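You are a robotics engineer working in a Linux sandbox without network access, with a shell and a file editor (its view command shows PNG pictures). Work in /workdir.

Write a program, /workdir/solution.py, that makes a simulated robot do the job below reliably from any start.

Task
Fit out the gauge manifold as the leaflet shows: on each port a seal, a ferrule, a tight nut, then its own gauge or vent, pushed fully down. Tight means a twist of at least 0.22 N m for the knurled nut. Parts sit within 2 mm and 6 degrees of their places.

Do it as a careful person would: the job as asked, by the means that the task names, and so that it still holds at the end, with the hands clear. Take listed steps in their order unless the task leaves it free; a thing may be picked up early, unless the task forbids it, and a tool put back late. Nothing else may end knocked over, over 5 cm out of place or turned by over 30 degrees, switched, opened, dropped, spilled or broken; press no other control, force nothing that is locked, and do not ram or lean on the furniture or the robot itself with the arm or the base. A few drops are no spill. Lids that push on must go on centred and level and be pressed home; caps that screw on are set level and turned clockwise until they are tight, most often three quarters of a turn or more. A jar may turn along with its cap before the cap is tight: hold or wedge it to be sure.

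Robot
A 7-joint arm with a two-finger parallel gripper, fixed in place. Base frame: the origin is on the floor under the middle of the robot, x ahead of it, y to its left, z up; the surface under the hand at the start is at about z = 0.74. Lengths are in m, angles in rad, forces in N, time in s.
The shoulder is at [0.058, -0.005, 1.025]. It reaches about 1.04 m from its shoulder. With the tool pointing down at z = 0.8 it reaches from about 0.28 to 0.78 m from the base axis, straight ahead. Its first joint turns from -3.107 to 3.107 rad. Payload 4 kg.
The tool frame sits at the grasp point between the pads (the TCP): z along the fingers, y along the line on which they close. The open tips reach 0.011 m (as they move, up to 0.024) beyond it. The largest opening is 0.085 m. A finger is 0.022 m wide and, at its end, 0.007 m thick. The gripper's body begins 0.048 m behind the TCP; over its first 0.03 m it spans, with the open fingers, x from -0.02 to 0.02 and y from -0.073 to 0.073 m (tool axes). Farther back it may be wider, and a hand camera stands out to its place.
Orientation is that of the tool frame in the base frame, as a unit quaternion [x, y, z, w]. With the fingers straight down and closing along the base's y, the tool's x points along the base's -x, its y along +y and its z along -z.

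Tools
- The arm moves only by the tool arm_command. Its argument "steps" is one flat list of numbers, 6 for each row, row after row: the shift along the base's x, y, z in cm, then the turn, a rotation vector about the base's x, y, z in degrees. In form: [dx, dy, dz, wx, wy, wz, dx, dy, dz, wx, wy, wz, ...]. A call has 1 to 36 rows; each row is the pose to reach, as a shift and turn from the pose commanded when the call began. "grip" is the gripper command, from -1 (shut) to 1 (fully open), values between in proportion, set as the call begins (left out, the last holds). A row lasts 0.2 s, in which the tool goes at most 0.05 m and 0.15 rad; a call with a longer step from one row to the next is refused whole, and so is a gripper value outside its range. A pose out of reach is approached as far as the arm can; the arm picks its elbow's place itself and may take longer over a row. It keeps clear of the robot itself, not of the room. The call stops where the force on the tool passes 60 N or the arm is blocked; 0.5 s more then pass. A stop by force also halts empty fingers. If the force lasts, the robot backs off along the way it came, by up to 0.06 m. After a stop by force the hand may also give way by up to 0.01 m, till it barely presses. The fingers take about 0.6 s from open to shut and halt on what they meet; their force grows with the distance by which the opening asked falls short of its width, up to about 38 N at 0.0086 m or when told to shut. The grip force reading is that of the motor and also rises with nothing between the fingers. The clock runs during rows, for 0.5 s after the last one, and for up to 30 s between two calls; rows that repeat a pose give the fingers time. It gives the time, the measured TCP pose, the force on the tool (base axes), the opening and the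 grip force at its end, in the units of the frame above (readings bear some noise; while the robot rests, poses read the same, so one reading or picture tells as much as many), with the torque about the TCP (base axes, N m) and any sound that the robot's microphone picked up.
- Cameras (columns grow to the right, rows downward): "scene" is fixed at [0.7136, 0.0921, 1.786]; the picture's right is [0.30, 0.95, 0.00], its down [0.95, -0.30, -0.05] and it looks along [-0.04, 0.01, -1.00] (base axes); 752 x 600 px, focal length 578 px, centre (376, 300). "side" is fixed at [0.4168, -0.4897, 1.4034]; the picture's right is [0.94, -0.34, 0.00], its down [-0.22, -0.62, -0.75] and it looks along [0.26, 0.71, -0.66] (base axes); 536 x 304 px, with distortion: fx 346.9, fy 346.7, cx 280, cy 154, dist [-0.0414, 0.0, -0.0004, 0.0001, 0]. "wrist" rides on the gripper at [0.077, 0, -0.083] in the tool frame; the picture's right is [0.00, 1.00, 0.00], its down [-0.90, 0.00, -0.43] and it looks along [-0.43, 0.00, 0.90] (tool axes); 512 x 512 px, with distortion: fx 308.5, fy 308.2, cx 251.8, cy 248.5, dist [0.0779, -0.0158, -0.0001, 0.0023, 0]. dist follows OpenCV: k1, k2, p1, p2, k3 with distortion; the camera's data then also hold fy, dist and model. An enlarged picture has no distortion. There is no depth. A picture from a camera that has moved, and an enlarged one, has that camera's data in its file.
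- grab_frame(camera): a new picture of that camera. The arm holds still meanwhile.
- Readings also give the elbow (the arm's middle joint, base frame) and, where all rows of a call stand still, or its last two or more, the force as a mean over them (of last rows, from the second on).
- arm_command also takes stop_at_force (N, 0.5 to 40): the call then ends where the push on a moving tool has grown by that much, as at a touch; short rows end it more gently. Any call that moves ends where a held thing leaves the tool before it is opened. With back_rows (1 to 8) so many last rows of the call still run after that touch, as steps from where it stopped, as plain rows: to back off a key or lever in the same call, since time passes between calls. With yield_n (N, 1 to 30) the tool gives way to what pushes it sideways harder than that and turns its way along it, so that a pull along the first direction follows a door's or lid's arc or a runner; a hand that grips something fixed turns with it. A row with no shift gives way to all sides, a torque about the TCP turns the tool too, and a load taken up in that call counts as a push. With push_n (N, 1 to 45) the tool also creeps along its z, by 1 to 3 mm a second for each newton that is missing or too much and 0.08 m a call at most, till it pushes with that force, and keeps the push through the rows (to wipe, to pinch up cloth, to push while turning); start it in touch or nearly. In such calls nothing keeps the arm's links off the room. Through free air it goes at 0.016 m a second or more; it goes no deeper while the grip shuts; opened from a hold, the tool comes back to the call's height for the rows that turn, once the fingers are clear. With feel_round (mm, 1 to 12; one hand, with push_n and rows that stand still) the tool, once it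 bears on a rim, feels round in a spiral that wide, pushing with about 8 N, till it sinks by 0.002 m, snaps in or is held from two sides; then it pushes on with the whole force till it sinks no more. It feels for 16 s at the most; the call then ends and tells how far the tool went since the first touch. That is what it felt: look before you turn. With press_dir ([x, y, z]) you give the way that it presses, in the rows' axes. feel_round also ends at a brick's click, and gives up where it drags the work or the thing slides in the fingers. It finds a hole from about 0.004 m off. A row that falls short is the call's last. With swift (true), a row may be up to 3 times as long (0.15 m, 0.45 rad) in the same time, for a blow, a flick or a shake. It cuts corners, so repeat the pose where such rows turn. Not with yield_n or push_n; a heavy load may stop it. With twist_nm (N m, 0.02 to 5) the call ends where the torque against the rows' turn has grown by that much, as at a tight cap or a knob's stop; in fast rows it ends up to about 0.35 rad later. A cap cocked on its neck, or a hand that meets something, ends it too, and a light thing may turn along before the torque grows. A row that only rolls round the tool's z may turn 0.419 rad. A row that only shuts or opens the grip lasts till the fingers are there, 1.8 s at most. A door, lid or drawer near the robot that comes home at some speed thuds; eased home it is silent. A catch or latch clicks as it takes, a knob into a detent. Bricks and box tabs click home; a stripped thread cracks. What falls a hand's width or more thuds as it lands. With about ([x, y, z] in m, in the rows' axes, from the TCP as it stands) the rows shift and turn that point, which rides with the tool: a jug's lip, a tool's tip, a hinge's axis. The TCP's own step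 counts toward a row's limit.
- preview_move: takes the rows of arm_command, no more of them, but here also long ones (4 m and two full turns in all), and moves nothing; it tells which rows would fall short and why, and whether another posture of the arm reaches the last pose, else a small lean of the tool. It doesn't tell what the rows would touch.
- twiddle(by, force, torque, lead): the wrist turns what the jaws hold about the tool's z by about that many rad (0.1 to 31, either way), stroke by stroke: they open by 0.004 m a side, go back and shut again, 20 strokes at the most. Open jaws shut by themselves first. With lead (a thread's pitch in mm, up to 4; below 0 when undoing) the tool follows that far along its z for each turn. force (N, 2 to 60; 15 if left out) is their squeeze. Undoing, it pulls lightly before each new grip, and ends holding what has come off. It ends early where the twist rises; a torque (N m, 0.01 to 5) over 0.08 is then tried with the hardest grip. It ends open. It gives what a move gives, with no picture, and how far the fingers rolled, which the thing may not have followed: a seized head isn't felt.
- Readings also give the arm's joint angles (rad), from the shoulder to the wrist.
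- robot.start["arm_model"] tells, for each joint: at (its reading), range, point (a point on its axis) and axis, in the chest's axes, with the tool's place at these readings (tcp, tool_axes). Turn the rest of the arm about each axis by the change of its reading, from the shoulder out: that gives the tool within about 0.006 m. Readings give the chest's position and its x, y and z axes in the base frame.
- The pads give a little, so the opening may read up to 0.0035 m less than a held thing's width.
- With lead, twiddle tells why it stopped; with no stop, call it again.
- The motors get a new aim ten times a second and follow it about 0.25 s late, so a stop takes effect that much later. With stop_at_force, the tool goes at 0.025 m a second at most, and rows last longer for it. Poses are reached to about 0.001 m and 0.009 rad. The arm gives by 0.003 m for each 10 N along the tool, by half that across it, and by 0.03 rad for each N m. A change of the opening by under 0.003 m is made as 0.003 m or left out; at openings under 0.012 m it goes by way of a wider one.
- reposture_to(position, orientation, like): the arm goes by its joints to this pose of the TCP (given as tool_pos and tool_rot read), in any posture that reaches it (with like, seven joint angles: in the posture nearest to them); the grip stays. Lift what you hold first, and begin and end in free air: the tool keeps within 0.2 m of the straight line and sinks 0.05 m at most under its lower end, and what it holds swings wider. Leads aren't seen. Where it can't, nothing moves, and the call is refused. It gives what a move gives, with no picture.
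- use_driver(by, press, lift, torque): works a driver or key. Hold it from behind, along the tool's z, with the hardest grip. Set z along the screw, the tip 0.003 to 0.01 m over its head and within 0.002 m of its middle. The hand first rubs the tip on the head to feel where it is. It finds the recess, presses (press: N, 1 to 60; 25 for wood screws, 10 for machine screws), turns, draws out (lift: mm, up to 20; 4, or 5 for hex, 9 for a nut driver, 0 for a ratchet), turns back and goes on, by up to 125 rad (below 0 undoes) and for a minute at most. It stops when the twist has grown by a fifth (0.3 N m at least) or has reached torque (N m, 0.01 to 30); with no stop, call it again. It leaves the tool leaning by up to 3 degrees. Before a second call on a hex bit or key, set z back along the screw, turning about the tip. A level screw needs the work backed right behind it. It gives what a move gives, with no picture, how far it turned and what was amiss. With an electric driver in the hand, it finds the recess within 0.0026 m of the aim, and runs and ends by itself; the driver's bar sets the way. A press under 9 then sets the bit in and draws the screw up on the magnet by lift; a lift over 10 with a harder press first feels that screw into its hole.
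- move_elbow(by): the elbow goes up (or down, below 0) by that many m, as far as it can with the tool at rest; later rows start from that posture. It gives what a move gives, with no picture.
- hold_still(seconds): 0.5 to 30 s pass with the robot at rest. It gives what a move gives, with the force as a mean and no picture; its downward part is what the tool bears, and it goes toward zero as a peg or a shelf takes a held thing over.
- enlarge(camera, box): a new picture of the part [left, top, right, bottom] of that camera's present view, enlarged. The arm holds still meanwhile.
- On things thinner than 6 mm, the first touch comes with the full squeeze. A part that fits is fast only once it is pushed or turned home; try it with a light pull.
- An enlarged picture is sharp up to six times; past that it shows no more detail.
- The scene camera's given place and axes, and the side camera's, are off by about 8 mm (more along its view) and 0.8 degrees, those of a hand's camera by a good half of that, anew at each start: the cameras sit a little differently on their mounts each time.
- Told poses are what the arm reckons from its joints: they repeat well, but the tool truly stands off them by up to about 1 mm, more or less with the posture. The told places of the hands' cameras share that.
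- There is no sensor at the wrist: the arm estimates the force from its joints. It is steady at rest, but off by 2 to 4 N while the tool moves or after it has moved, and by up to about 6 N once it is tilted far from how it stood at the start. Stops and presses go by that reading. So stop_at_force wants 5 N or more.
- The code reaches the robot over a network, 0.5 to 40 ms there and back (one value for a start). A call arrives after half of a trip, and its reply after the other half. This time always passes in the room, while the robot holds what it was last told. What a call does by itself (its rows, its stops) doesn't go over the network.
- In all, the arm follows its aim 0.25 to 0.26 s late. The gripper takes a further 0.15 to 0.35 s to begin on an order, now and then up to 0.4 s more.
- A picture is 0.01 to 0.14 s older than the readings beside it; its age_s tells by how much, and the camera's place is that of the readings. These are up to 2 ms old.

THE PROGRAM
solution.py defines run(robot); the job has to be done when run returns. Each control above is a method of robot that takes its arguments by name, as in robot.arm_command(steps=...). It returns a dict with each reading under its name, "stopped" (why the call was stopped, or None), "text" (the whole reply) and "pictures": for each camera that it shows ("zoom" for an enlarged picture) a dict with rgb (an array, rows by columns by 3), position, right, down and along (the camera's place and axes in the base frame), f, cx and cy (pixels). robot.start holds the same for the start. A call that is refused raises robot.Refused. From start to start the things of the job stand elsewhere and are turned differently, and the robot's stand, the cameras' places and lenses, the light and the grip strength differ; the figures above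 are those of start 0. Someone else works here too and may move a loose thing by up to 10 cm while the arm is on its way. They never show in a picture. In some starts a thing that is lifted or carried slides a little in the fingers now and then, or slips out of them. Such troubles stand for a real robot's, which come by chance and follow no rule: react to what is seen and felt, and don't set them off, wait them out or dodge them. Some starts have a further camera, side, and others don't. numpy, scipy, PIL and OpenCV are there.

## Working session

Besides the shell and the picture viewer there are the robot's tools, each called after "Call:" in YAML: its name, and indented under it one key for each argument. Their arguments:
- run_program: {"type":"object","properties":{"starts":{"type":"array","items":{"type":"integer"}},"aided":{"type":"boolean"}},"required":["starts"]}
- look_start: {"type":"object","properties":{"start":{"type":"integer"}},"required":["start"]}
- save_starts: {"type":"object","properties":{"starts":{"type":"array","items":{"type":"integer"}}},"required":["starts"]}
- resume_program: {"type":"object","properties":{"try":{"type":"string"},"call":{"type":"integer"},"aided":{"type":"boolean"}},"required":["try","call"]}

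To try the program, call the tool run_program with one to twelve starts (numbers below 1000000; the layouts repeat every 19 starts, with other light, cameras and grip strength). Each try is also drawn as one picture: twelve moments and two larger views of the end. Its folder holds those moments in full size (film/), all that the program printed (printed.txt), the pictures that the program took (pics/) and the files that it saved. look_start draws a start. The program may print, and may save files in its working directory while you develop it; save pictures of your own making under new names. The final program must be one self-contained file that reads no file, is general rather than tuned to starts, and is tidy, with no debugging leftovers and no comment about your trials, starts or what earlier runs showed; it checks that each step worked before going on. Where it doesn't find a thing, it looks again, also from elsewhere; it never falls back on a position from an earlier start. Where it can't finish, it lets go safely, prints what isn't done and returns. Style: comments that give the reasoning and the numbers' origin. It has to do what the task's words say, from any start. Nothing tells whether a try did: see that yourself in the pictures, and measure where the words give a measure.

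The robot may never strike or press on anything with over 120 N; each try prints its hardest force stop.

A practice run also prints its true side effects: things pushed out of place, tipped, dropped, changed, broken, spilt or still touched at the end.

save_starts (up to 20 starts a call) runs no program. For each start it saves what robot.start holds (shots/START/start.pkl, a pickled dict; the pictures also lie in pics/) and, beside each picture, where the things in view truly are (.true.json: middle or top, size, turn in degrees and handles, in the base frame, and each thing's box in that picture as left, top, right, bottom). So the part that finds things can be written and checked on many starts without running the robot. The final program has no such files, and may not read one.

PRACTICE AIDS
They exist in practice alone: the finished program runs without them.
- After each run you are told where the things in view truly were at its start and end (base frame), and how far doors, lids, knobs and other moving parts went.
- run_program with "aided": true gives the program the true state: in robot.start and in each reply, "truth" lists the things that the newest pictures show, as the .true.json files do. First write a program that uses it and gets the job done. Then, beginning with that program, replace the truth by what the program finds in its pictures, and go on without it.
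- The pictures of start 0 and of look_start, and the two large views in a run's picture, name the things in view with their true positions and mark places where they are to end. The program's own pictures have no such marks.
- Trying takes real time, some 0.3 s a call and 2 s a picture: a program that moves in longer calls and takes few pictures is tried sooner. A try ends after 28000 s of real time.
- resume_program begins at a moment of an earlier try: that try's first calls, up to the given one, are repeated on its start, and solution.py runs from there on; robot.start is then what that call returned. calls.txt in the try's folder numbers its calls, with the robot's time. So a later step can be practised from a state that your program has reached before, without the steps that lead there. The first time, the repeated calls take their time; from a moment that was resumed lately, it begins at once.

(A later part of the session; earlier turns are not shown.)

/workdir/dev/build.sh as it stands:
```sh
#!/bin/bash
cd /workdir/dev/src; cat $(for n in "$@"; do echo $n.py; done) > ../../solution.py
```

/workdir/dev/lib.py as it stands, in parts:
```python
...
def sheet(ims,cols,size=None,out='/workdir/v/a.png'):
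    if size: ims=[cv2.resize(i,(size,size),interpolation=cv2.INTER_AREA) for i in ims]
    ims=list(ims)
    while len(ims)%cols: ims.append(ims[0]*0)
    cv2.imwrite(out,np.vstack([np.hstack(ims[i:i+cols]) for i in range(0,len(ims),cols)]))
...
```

```bash
cd /workdir; python3 - <<'E'
import cv2,numpy as np,re,sys
sys.path.insert(0,'dev')
from lib import sheet
fs=[(1,95),(3,95),(6,111),(6,122),(6,162),(12,133),(12,174),(12,191),(10,95),(10,458),(10,90),(10,99)]
ims=[]
for s,n in fs:
    im=cv2.imread(f'runs/029_start{s}/d%04d.jpg'%n)
    if im is None: print(s,n); continue
    ims.append(im)
sheet(ims,4,380)
E
for a in "1 95" "3 95" "6 111" "12 133" "12 174" "10 95" "10 458"; do set -- $a; grep -B7 "^\[$2\] TROUBLE" runs/029_start$1/log.txt | grep -e plan -e measure -e things | tail -3 | cut -c1-420; echo; done
```

```text
10 90
10 99
[93] things vent fi(0.403 0.416 0.96) cold ca(0.626 0.462 0.89) thermoc(0.768 0.567 0.85) thermal(0.673 0.283 0.87) nut(0.497 0.269 1.50) nut(0.475 0.449 1.50) ferrule(0.452 0.607 1.35) nut(0.463 -0.073 1.49) nut(0.428 0.014 1.36) ferrule(0.689 0.142 1.40) ferrule(0.636 0.075 1.35) ferrule(0.422 0.120 0.76)
[93] plan ferrule [0.6894 0.1417 0.7458] tilt 0 higher 0 room 14.95 21.74 cost 0.01132
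[95] measure ferrule [0.6932 0.1377 0.7408] [ 3.7344 -4.0469  0.    ] 0.1932

[93] things vent fi(0.600 -0.394 0.92) cold ca(0.614 -0.117 0.90) thermal(0.846 -0.099 0.82) ferrule(0.678 0.015 0.90) ferrule(0.663 -0.259 0.78) nut(0.342 -0.368 1.44) nut(0.257 -0.398 0.84) ferrule(0.438 -0.595 1.39) thermoc(0.506 -0.256 0.95) nut(0.403 -0.252 1.50) nut(0.476 -0.318 0.93) ferrule(0.503 -0.170 1.37)
[93] plan ferrule [ 0.503  -0.1697  0.7447] tilt 0 higher 0 room 18.85 21.74 cost 0.009976
[95] measure ferrule [ 0.5006 -0.1743  0.7397] [-2.4375 -4.5938  0.    ] 0.1101

[109] things thermal(0.499 0.138 0.82) nut(0.728 0.162 1.50) cold ca(0.835 0.525 0.89) thermoc(0.460 0.380 0.85) ferrule(0.726 0.374 1.38) nut(0.672 -0.014 1.50) nut(0.528 -0.119 1.32) nut(0.580 0.030 1.22) ferrule(0.443 0.326 1.31) vent fi(0.480 0.222 0.95) ferrule(0.584 0.217 1.19)
[109] plan ferrule [0.5845 0.2168 0.7446] tilt 0 higher 0 room 13.93 21.74 cost 0.01628
[111] measure ferrule [0.5837 0.2173 0.7396] [-0.75  0.5   0.  ] 1.474

[131] things thermal_LYING(0.398 0.525 0.86) cold ca_LYING(0.475 0.417 0.84) thermoc(0.374 0.460 0.85) vent fi_LYING(0.489 0.095 0.69) nut(0.652 0.095 1.49) nut(0.440 -0.046 1.08) nut(0.519 0.044 1.07) nut(0.416 0.349 0.83) ferrule(0.668 0.411 1.39)
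[131] plan ferrule [0.6677 0.4111 0.7442] tilt 10 higher 0 room 24.35 21.73 cost 0.2804
[133] measure ferrule [0.6694 0.4092 0.7392] [ 1.7187 -1.9531  0.    ] 0.1855

[172] things thermal_LYING(0.398 0.525 0.86) vent fi_LYING(0.598 0.144 0.71) cold ca_LYING(0.476 0.418 0.86) thermoc(0.375 0.458 0.80) nut(0.411 0.348 1.50) nut(0.439 -0.049 1.13) ferrule(0.542 0.226 1.04) nut(0.516 0.045 1.12) nut(0.649 0.095 1.09)
[172] plan ferrule [0.5424 0.2257 0.7442] tilt 0 higher 0 room 5.738 21.74 cost 0.8524
[174] measure ferrule [0.5469 0.2215 0.7392] [ 4.5625 -4.2344  0.    ] 0.5869

[93] things thermoc(0.477 0.046 0.77) ferrule(0.595 0.066 1.10) vent fi(0.821 0.363 0.91) nut(0.582 0.238 1.50) ferrule(0.819 0.427 1.06) nut(0.548 -0.073 1.18) nut(0.801 -0.321 0.96) nut(0.498 -0.185 0.82) seal(0.684 0.185 0.00) cold ca(0.560 0.137 0.63) thermal(0.758 0.216 0.93) ferrule(0.770 0.057 1.39) ferrule(0.530 0.325 1.13)
[93] plan seal [0.6841 0.1848 0.8179] tilt 0 higher 0 room 21.77 21.77 cost 0.0008423
[95] measure seal [0.6872 0.1797 0.8159] [ 3.1406 -5.1719  0.    ] 1.296

[456] things nut(0.801 -0.321 0.96) vent fi(0.820 0.363 0.69) thermal(0.757 0.216 0.93) ferrule(0.821 0.425 0.93) thermoc(0.477 0.046 0.83)
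[456] plan thermocouple gauge [0.4773 0.0457 0.7914] tilt 0 higher 0 room 140.6 12.59 cost 0.05615
[458] measure thermocouple gauge [0.4766 0.0455 0.7389] [-0.6719 -0.2344  0.    ] 1.376
[ WARN:0@0.037] global loadsave.cpp:275 findDecoder imread_('runs/029_start10/d0090.jpg'): can't open/read file: check file path/integrity
[ WARN:0@0.037] global loadsave.cpp:275 findDecoder imread_('runs/029_start10/d0099.jpg'): can't open/read file: check file path/integrity
```

View /workdir/v/a.png

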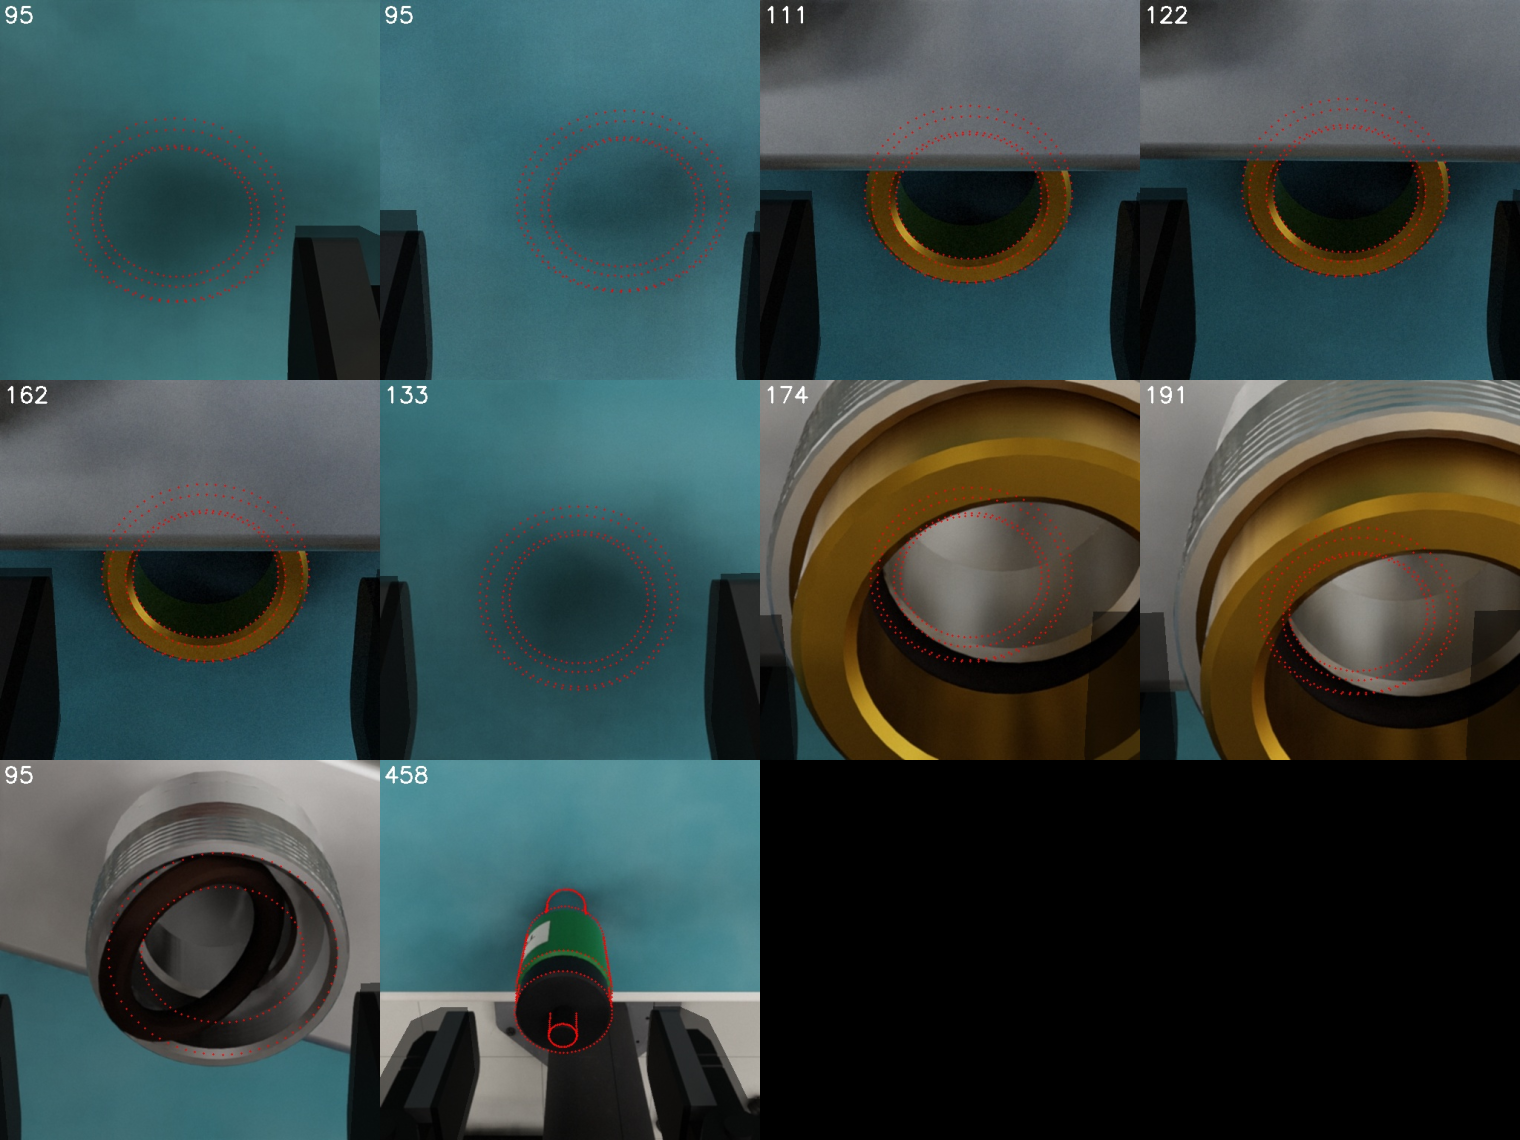

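```bash
cd /workdir; ls; ls dev dev/src; wc -l dev/src/*; cat dev/b.sh dev/r.sh; cat dev/src/rec.py
```

```text
dev
pics
runs
shots
solution.py
start0
v
dev:
b.sh
ba0.py
base0.py
base1.py
build.sh
cal.pkl
cat.py
ds.py
e1.py
e2.py
e3.py
e4.py
ed.py
fixed.pkl
hand.py
lib.py
mont.py
prof.py
q.py
r.sh
src
src_026
sum.py
t1.py
t2.py
t3.py
t4.py
t5.py
t6.py
t7.py
t8.py
vis0.py

dev/src:
a_head.py
b_vision.py
c_world.py
d_arm.py
e_plan.py
f_job.py
rec.py
x1.py
x2.py
x3.py
x4.py
x5.py
x6.py
x7.py
  216 dev/src/a_head.py
  359 dev/src/b_vision.py
  175 dev/src/c_world.py
  181 dev/src/d_arm.py
  146 dev/src/e_plan.py
  525 dev/src/f_job.py
   57 dev/src/rec.py
   16 dev/src/x1.py
    2 dev/src/x2.py
   26 dev/src/x3.py
   10 dev/src/x4.py
   31 dev/src/x5.py
   12 dev/src/x6.py
   16 dev/src/x7.py
 1772 total
#!/bin/bash
/workdir/dev/build.sh a_head b_vision c_world d_arm e_plan f_job "$@" rec; python3 -m pyflakes /workdir/solution.py 2>/dev/null; python3 -c "exec(open('/workdir/solution.py').read())"
#!/bin/bash
# r.sh statefile [extra sources]
st=$1; shift; /workdir/dev/b.sh "$@"; echo "STATE = $(cat $st)" >> /workdir/solution.py

# ---- development only: record every call
_LOG=None
def log(*a):
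    global _LOG
    if _LOG is None: _LOG=open('log.txt','w')
    print('[%d]'%REC.n,*[('%.4g'%x if isinstance(x,(float,np.floating)) else x) for x in a],file=_LOG,flush=True)
import pickle as _pk, time as _tm, traceback as _tb
class _Rec:
    def __init__(s, robot):
        s._r = robot; s.start = robot.start; s.Refused = robot.Refused; s.n = 0; s.t0=_tm.time()
        s.f = open('rec.pkl', 'wb'); s._put('start', {}, robot.start)
    def _put(s, name, kw, o):
        o = dict(o)
        if o.get('pictures'):
            o['pictures'] = {k: dict(p, rgb=cv2.imencode('.png', np.ascontiguousarray(p['rgb']))[1]) for k, p in o['pictures'].items()}
        _pk.dump((name, kw, o), s.f); s.f.flush()
    def __getattr__(s, name):
        fn = getattr(s._r, name)
        def call(**kw):
            s.n += 1
            try: o = fn(**kw)
            except s.Refused as e:
                s._put(name, kw, {'refused': str(e)}); raise
            s._put(name, kw, o); s.last = o; return o
        return call
_run = run
def run(robot):
    global REC
    REC = _Rec(robot)
    np.set_printoptions(precision=4, suppress=True, linewidth=200)
    if 'STATE' in globals():
        REC.start = robot.hold_still(seconds=0.5)
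    _run(REC)
    print('calls', REC.n, 'wall %.0f' % (_tm.time() - REC.t0))
def true_hold(shape, part):
    m = part(UP * shape.height / 2)
    T = [t for t in REC.last.get('truth') or [] if shape.name in t['name'] and np.linalg.norm(np.array(t['centre']) - m) < 0.03]
    return T and 'TRUE %s tilt %s' % (((part.local(T[0]['centre']) - UP * shape.height / 2) * 1000).round(1), T[0]['tilt'])
def dbg(view, shape, pose, stretch=1.0, nominal=None):
    with open('fits.pkl', 'ab') as f: _pk.dump((REC.n, shape.name, _pl(pose), _pl(nominal), _pl(view.camera), cv2.imencode('.png', view.unseen)[1], view.gain), f)
    im = view.rgb[:, :, ::-1].copy(); im[view.unseen > 0] //= 2
    for u in view.pixels(pose(shape.edges(pose.local(view.camera.p) / stretch)[0] * stretch)): cv2.circle(im, (int(round(u[0])), int(round(u[1]))), 1, (0, 0, 255), -1)
    cv2.putText(im, str(REC.n), (5, 30), 0, 1, (255, 255, 255), 2)
    cv2.imwrite('d%04d.jpg' % REC.n, im)
def _pl(p): return None if p is None else (p.p.tolist(), p.R.tolist())
def checkpoint(f):
    b = f.bench
    open('state_%04d.txt' % REC.n, 'w').write(repr(dict(mount=f.arm.mount.tolist(), gain=f.arm.gain.tolist(), poses=[_pl(p) for p in (b.manifold, b.rack, b.board, b.leaflet)],
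        things=[(t.shape.name, _pl(t.pose), float(t.score)) for t in b.things], fitted=[[s.name for s in x] for x in b.fitted], done=[(getattr(s, 'name', s), p) for s, p in f.done], spots=b.spots.round(4).tolist())))
def restore(f):
    P = lambda p: p and Pose(np.array(p[0]), np.array(p[1])); N = {s.name: s for s in RINGS + GAUGES}
    f.arm.mount = np.array(STATE['mount']); f.arm.gain = np.array(STATE['gain']); m, *rest = map(P, STATE['poses'])
    b = f.bench = Bench(m); b.rack, b.board, b.leaflet = rest
    b.things = [Thing(N[n], P(p), s) for n, p, s in STATE['things']]; b.fitted = [[N[n] for n in x] for x in STATE['fitted']]
    f.done = {(N.get(s, TIGHTEN), p) for s, p in STATE['done']}; b.spots = np.array(STATE.get('spots', b.spots))
    return f
```

```bash
cd /workdir; cat dev/src/a_head.py; cat dev/src/c_world.py
```

```text
"""Fits out the gauge manifold: a seal, a ferrule, a tight nut and a gauge on each of four ports.

The steps follow the leaflet: all seals, all ferrules, all nuts, then the gauges. The hand camera
is first calibrated on the ports, which are bolted down. From then on each wide picture updates a
list of the loose things, and each grasp is chosen against that list for reach and clearance. A
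part is measured on the table, again in the fingers, and last in its place.

Lengths are in m and angles in rad; the tables of shapes are in mm.
"""
import itertools
from contextlib import suppress
from dataclasses import dataclass
from functools import cached_property

import cv2
import numpy as np
from scipy.optimize import least_squares
from scipy.spatial.transform import Rotation

MM = 0.001
DEG = np.pi / 180
EAST, NORTH, UP = np.eye(3)


class Trouble(Exception):
    """A step did not work; the caller looks again and tries anew."""


class NoRoom(Trouble):
    """No grasp fits; something has to be set aside first."""


# ---------------------------------------------------------------------------------- geometry

def unit(v):
    return v / np.linalg.norm(v, axis=-1, keepdims=True)


def wrap(angle):
    return (angle + np.pi) % (2 * np.pi) - np.pi


def heading(v):
    return np.arctan2(v[..., 1], v[..., 0])


def gap(a, b):
    """Distance as seen from above."""
    return np.linalg.norm((a - b)[..., :2], axis=-1)


def turn(rotvec):
    return Rotation.from_rotvec(rotvec).as_matrix()


def lattice(*axes):
    """All combinations of the given values, one to a row."""
    return np.stack(np.meshgrid(*axes, indexing="ij"), -1).reshape(-1, len(axes)).astype(float)


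def circle(radius, z=0.0, n=48):
    a = np.arange(n) * 2 * np.pi / n
    return np.stack([radius * np.cos(a), radius * np.sin(a), np.full(n, z)], 1)


@dataclass(eq=False)
class Pose:
    """A frame: its origin, and its axes as the columns of R."""
    p: np.ndarray
    R: np.ndarray

    @staticmethod
    def level(p, yaw=0.0):
        return Pose(np.array(p, float), turn(UP * yaw))

    @property
    def axis(self):
        return self.R[:, 2]

    @property
    def yaw(self):
        return heading(self.R[:, 0])

    def __call__(self, local):
        return np.asarray(local) @ self.R.T + self.p

    def __mul__(self, inner):
        return Pose(self(inner.p), self.R @ inner.R)

    def local(self, points):
        return (np.asarray(points) - self.p) @ self.R

    def inverse(self):
        return Pose(self.local(np.zeros(3)), self.R.T)

    def shifted(self, by):
        return Pose(self.p + by, self.R)

    def turned(self, rotvec, pivot):
        R = turn(rotvec)
        return Pose(R @ (self.p - pivot) + pivot, R @ self.R)


# ------------------------------------------------------------------------------------ shapes
# All sizes were measured in enlarged pictures of the calibrated hand camera.

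MAT, WHITE, DARK, YELLOW, RED, BLUE, GREEN, OTHER, STEEL, BRASS = range(10)
SHINE = {STEEL: WHITE, BRASS: YELLOW}   # bare metal has a colour only where it mirrors the ceiling


class Shape:
    """A turned part. Its outline runs up the outside and, for a ring, down the inside, as
    (radius, height over the foot) and, for a gauge, the finish of the stretch that follows."""

    def __init__(self, name, outline, creases, grip_at=0.0):
        self.name = name
        self.outline = np.array([row[:2] for row in outline]) * MM
        self.finishes = [row[-1] for row in outline]
        self.creases = np.array(creases) * MM   # the circles that show as edges
        self.radius, self.height = self.outline.max(0)
        self.grip_at = grip_at * MM             # the height at which the pads bear
        # The section on a 0.25 mm raster, shrunk so that no surface hides itself.
        section = np.zeros((480, 128), np.uint8)
        cv2.fillPoly(section, [np.round(self.outline / (0.25 * MM) + [0, 8]).astype(np.int32)], 1)
        self.section = cv2.erode(section, np.ones((3, 3), np.uint8))

    def hides(self, points, eye):
        """Which points, given in the part's frame, it hides from an eye in that frame."""
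        walk = points[:, None] + unit(eye - points)[:, None] * np.geomspace(MM, 0.11, 40)[:, None]
        r = np.clip(np.hypot(walk[..., 0], walk[..., 1]) / (0.25 * MM) + 0.5, 0, 127).astype(int)
        z = np.clip(walk[..., 2] / (0.25 * MM) + 8.5, 0, 479).astype(int)
        return self.section[z, r].any(1)

    def stretches(self):
        return zip(self.outline, self.outline[1:], self.finishes)

    def edges(self, eye):
        """Points on the visible creases and long flanks, and the way the edge runs at each."""
        points = [circle(r, z, 72) for r, z in self.creases]
        ways = [np.cross(UP, ring) for ring in points]
        for (r0, z0), (r1, z1), _ in self.stretches():
            if r0 == r1 and z1 - z0 > 10 * MM and np.hypot(*eye[:2]) > 1.3 * r0:
                spread = np.arccos(r0 / np.hypot(*eye[:2]))
                for a in heading(eye) + np.array([-spread, spread]):
                    points.append(lattice([r0 * np.cos(a)], [r0 * np.sin(a)], np.arange(z0, z1, MM)))
                    ways.append(np.tile(UP, (len(points[-1]), 1)))
        points, ways = np.vstack(points), unit(np.vstack(ways))
        seen = ~self.hides(points, eye)
        return points[seen], ways[seen]


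class Torus(Shape):
    """A ring of round cord: its edges are its outline, which depends on the eye."""

    def edges(self, eye):
        cord = self.height / 2
        core = circle(self.radius - cord, cord, 72)
        ways = unit(np.cross(UP, core))
        out = cord * unit(np.cross(ways, eye - core))
        return np.vstack([core + out, core - out]), np.vstack([ways, ways])


SEAL = Torus("seal", [(10, 2), (10.6, 0), (13.4, 0), (14, 2), (13.4, 4), (10.6, 4)], creases=[], grip_at=2)
FERRULE = Shape("ferrule", [(14, 0), (14, 9), (13, 10), (10.7, 10), (9.8, 9), (9.8, 0)],
                creases=[(14, 9), (13, 10), (10.7, 10), (9.8, 9)], grip_at=7)
NUT = Shape("nut", [(20.5, 0), (20.5, 17), (19.7, 18), (11.3, 18), (10, 17), (10, 14), (17, 14), (17, 0)],
            creases=[(20.5, 17), (19.7, 18), (11.3, 18), (10, 17)], grip_at=9)
PORT = Shape("port", [(15, 0), (15, 9), (16.8, 11), (16.8, 19.3), (16.2, 20), (15, 20), (14.2, 19.3),
                      (14.2, 12.8), (10.6, 12.8), (9.9, 12), (9.9, 0)],
             creases=[(16.8, 19.3), (16.2, 20), (15, 20), (14.2, 19.3), (10.6, 12.8)])

STEM = [(0, 0, OTHER), (9.5, 0, STEEL), (9.5, 42, OTHER)]
VENT = Shape("vent fitting",
             STEM + [(13, 42, BRASS), (13, 70, BRASS), (4.5, 70, OTHER), (4.5, 76, YELLOW),
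                     (17.3, 76, YELLOW), (17.3, 92, YELLOW), (0, 92, YELLOW)],
             creases=[(9.5, 0), (13, 42), (13, 70), (17.3, 76), (17.3, 92)], grip_at=84)
COLD_CATHODE = Shape("cold cathode gauge",
                     STEM + [(17, 42, STEEL), (17, 50, BLUE), (25, 50, BLUE), (25, 94, BLUE),
                             (23, 96, BLUE), (7, 96, STEEL), (7, 110, STEEL), (0, 110, STEEL)],
                     creases=[(9.5, 0), (25, 50), (25, 94), (23, 96), (7, 110)], grip_at=78)
THERMOCOUPLE = Shape("thermocouple gauge",
                     STEM + [(16, 42, GREEN), (16, 82, GREEN), (15, 82, DARK), (15, 94, DARK),
                             (4, 94, DARK), (4, 105, DARK), (0, 105, DARK)],
                     creases=[(9.5, 0), (16, 42), (16, 82), (15, 94), (4, 105)], grip_at=70)
THERMAL = Shape("thermal gauge",
                STEM + [(13, 42, STEEL), (13, 50, RED), (20, 50, RED), (20, 97, RED), (17, 100, RED),
                        (6, 100, DARK), (6, 108, DARK), (0, 108, DARK)],
                creases=[(9.5, 0), (20, 50), (20, 97), (17, 100), (6, 108)], grip_at=80)

RINGS = (SEAL, FERRULE, NUT)
# In the leaflet's order from the yellow end cap: VENT, HIGH VAC, FORELINE, ROUGH.
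GAUGES = (VENT, COLD_CATHODE, THERMOCOUPLE, THERMAL)
PAINT = {VENT: YELLOW, COLD_CATHODE: BLUE, THERMOCOUPLE: GREEN, THERMAL: RED}

# The manifold's frame lies on the table under the middle of its bar, x away from the end cap.
PORT_FEET = np.array([[x, 0, 56] for x in (-120, -40, 40, 120)]) * MM
END_CAP = np.array([-176, 0, 50]) * MM
RIDGE_TOP = 15 * MM            # the seals lie on two ridges that run along their board's x
LEAFLET_SLOPE = np.array([0, np.sin(30 * DEG), np.cos(30 * DEG)])   # from its lower edge, x, up


@dataclass(eq=False)
class Thing:
    """A loose part; the origin of its pose is the middle of its foot."""
    shape: Shape
    pose: Pose
    score: float = 0.0   # how well it matched when it was last seen

    @property
    def middle(self):
        return self.pose(UP * self.shape.height / 2)

    @property
    def upright(self):
        return self.pose.axis[2] > 0.7


# ------------------------------------------------------------------------------------- bench

def block(pose, centre, half, top, rounding=0.0, owner=None):
    """An obstacle as seen from above: a rectangle with rounded corners, solid from `top` down.
    `centre` and `half` (mm) are in the frame `pose`; `top` (mm) is over its origin."""
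    x, y, _ = pose(np.append(centre, 0) * MM)
    return (x, y, pose.yaw, half[0] * MM, half[1] * MM, rounding * MM, pose.p[2] + top * MM), owner


def box_corners(pose, low, high):
    return pose(lattice(*zip(low, high)) * MM)


def part_corners(shape, pose):
    return pose(np.vstack([circle(r + MM, z, 12) for r, z in shape.outline]))


class Bench:
    """What is known of the table: the furniture, the loose parts and what each port holds."""

    def __init__(self, manifold):
        self.manifold = manifold
        self.ports = list(manifold(PORT_FEET))
        self.rack = self.board = self.leaflet = None
        self.spots = np.empty((0, 3))   # places on the mat, in easy reach, where a part could be set aside
        self.things = []
        self.fitted = [[] for _ in PORT_FEET]

    @property
    def table(self):
        return self.manifold.p[2]

    def loose(self, shape):
        return [thing for thing in self.things if thing.shape is shape]

    def wanted(self, shape):
        """How many parts of this kind are not yet on the manifold."""
        return (len(self.ports) if shape in RINGS else 1) - sum(shape in f for f in self.fitted)

    def part_blocks(self, thing):
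        """Gauges stand on thin stems and fall at a touch, so they get 3 mm more room."""
        shape, pose = thing.shape, thing.pose
        size, tall = shape.radius / MM, shape.height / MM
        if shape in RINGS:
            rise = (tall * abs(pose.axis[2]) / 2 + size * np.hypot(*pose.axis[:2]))
            return [block(Pose.level(thing.middle), (0, 0), (0, 0), rise, size, thing)]
        if thing.upright:
            shoulder = max(z for r, z in shape.outline if r > 0.012) / MM
            return [block(pose, (0, 0), (0, 0), shoulder + 3, size + 3, thing),
                    block(pose, (0, 0), (0, 0), tall + 3, 10, thing)]
        along = Pose.level([*pose.p[:2], self.table], heading(pose.axis))
        return [block(along, (21, 0), (21, 10), size + 11, 1, thing),
                block(along, ((tall + 42) / 2, 0), ((tall - 42) / 2, size), 2 * size, 1, thing)]

    def blocks(self):
        """All obstacles, each with the loose thing or the port that it belongs to, if any."""
        m = self.manifold
        found = [block(m, (0, 0), (155, 22.5), 56), block(m, (-169, 0), (14, 22.5), 56)]
        for x in (-99, 99):   # the brackets, and their bolt heads
            found += [block(m, (x, 0), (16, 64), 6), block(m, (x, 0), (0, 53), 12, 6)]
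        for i, (foot, fitted) in enumerate(zip(self.ports, self.fitted)):
            at = Pose.level(foot)
            found.append(block(at, (0, 0), (0, 0), *((35, 20.5) if NUT in fitted else (27, 17)), owner=i))
            found += [b for shape in fitted if shape in GAUGES
                      for b in ((row, i) for row, _ in self.part_blocks(Thing(shape, at)))]
        if self.rack:
            found.append(block(self.rack, (0, 0), (65, 65), 32, 2))
        if self.board:
            found.append(block(self.board, (0, 0), (55, 55), 3, 1))
            found += [block(self.board, (0, y), (46, 6), 15, owner=self.board) for y in (-30, 30)]
        if self.leaflet:   # its slope as a flight of steps, with 12 mm to spare: it stands loose
            for y, z in np.linspace(0, 300, 16)[1:, None] * LEAFLET_SLOPE[1:]:
                found.append(block(self.leaflet, (0, y + 15), (215, 22), z + 5, 12))
        return found + [b for thing in self.things for b in self.part_blocks(thing)]

    def clearance(self, points, radii=0.0, ignore=()):
        """The least distance of spheres (..., n, 3) from the obstacles; below 0 they overlap."""
        rows = np.array([row for row, owner in self.blocks() if owner is None or owner not in ignore], np.float32)
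        points = points.astype(np.float32)
        least = np.full(points.shape[:-2], np.inf)
        low, high = (f(points.reshape(-1, 3), 0) for f in (np.min, np.max))
        for x, y, yaw, half_x, half_y, rounding, top in rows:
            size = np.hypot(half_x, half_y) + rounding + np.max(radii) + 0.03
            if top < low[2] - np.max(radii) - 0.03 or np.any(np.maximum(low[:2] - (x, y), (x, y) - high[:2]) > size):
                continue
            dx, dy = points[..., 0] - x, points[..., 1] - y
            u = np.abs(dx * np.cos(yaw) + dy * np.sin(yaw)) - half_x
            v = np.abs(dy * np.cos(yaw) - dx * np.sin(yaw)) - half_y
            side = np.hypot(np.maximum(u, 0), np.maximum(v, 0)) + np.minimum(np.maximum(u, v), 0) - rounding
            over = points[..., 2] - top
            distance = np.hypot(np.maximum(side, 0), np.maximum(over, 0)) + np.minimum(np.maximum(side, over), 0)
            least = np.minimum(least, (distance - radii).min(-1))
        return least

    def may_hold_part(self, point):
        """Within the arm's reach, off the manifold and this side of the leaflet."""
        x, y, _ = self.manifold.local(point)
        if not 0.25 < gap(point, 0) < 1.15 or (-0.19 < x < 0.16 and abs(y) < 0.028):
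            return False
        if self.leaflet is None:
            return True
        x, y, _ = self.leaflet.local(point)
        return y < 0 or (abs(x) > 0.22 and y < 0.12)

    def free_seats(self, shape, lying):
        """The roomiest places for setting a part aside; a lying gauge has its head to the robot."""
        seats = [resting(shape, spot, self.table, bearing(spot) + np.pi if lying else None) for spot in self.spots]
        rooms = self.clearance(np.array([part_corners(shape, seat) for seat in seats])) if seats else []
        chosen = []
        for i in np.argsort(rooms)[::-1]:
            if rooms[i] > 15 * MM and all(gap(seats[i].p, other.p) > 0.07 for other in chosen):
                chosen.append(seats[i])
        return chosen[:4]

    def cover_furniture(self, view):
        view.cover(box_corners(self.manifold, (-184, -23, 0), (156, 23, 57)))
        for foot, fitted in zip(self.ports, self.fitted):
            view.cover(box_corners(Pose.level(foot, self.manifold.yaw), (-19, -19, 0), (19, 19, 31)))
            for shape in set(fitted) & set(GAUGES):
                view.cover(part_corners(shape, Pose.level(foot)))
        if self.rack:
            view.cover(box_corners(self.rack, (-65, -65, 0), (65, 65, 30)))
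        if self.leaflet:
            face = self.leaflet(on_leaflet(frame_points(215, 152, 0, 10)))
            face = face[view.camera.local(face)[:, 2] > 0.02]
            if len(face):
                view.cover(face)

    def on_board(self, point):
        return self.board is not None and np.abs(self.board.local(point)[:2]).max() < 0.05

    def spot(self, view):
        """The loose parts in a picture."""
        found = []
        view.cover(box_corners(self.manifold, (-184, -21, 14), (-168, 21, 55)))   # the cap is as yellow as the vent
        for shape in GAUGES:
            if self.wanted(shape):
                pose, score = find_gauge(view, shape, self.table, self.may_hold_part)
                if score > 0.42 and view.share(MAT, pose.p + circle(0.05)).mean() > 0.1:
                    found.append(Thing(shape, pose, score))
        self.cover_furniture(view)
        for thing in found:
            view.cover(part_corners(thing.shape, thing.pose))
        centre = view.on_plane(np.array(view.rgb.shape[1::-1]) / 2, self.table)
        reach = min(0.55, np.linalg.norm(centre - view.camera.p) * max(view.rgb.shape) / 2 / view.f * 1.2)
        # Nuts stand out best, and a ferrule's shadow can pass for a seal: hence order and limits.
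        for shape, least in ((NUT, 0.8), (FERRULE, 0.55), (SEAL, 0.8)):
            if not self.wanted(shape):
                continue
            rings = [ring for ring in find_rings(view, shape, self.table, centre, reach, least)
                     if not self.on_board(ring[1])]
            if shape is SEAL:   # dark rings abound in a room, so only those on the mat count
                rings = [ring for ring in rings if view.share(MAT, ring[1] + circle(0.02)).mean() > 0.4]
                if self.board:
                    rings += [ring for ring in find_rings(view, shape, self.table + RIDGE_TOP, self.board.p, 0.06, 0.6)
                              if self.on_board(ring[1])]
            found += [Thing(shape, Pose.level(foot), score) for score, foot in rings if self.may_hold_part(foot)
                      and all(gap(foot, other.middle) > 0.02 for other in found if other.shape in RINGS)]
        return found

    def update(self, view):
        """Takes in a picture. A part is struck off only where bare mat or board shows in its place."""
        self.rack = self.rack and follow_square(view, RACK_LOOK, self.rack)
        self.board = self.board and follow_square(view, BOARD_LOOK, self.board)
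        found = self.spot(view)
        for old in list(self.things):
            face = old.pose(circle(0.85 * old.shape.radius, old.shape.grip_at, 16))
            if view.share(WHITE if self.on_board(old.middle) else MAT, face).mean() > 0.85:
                self.things.remove(old)
        for new in found:
            twins = [old for old in self.loose(new.shape) if new.shape in GAUGES or gap(new.middle, old.middle) < 0.02]
            if all(gap(new.middle, old.middle) < 0.02 or new.score > 0.9 * old.score for old in twins):
                self.things = [thing for thing in self.things if thing not in twins] + [new]
        log('things', ' '.join('%s%s(%.3f %.3f %.2f)' % (t.shape.name[:7], '' if t.upright else '_LYING', *t.middle[:2], t.score) for t in self.things)) #DEV
```

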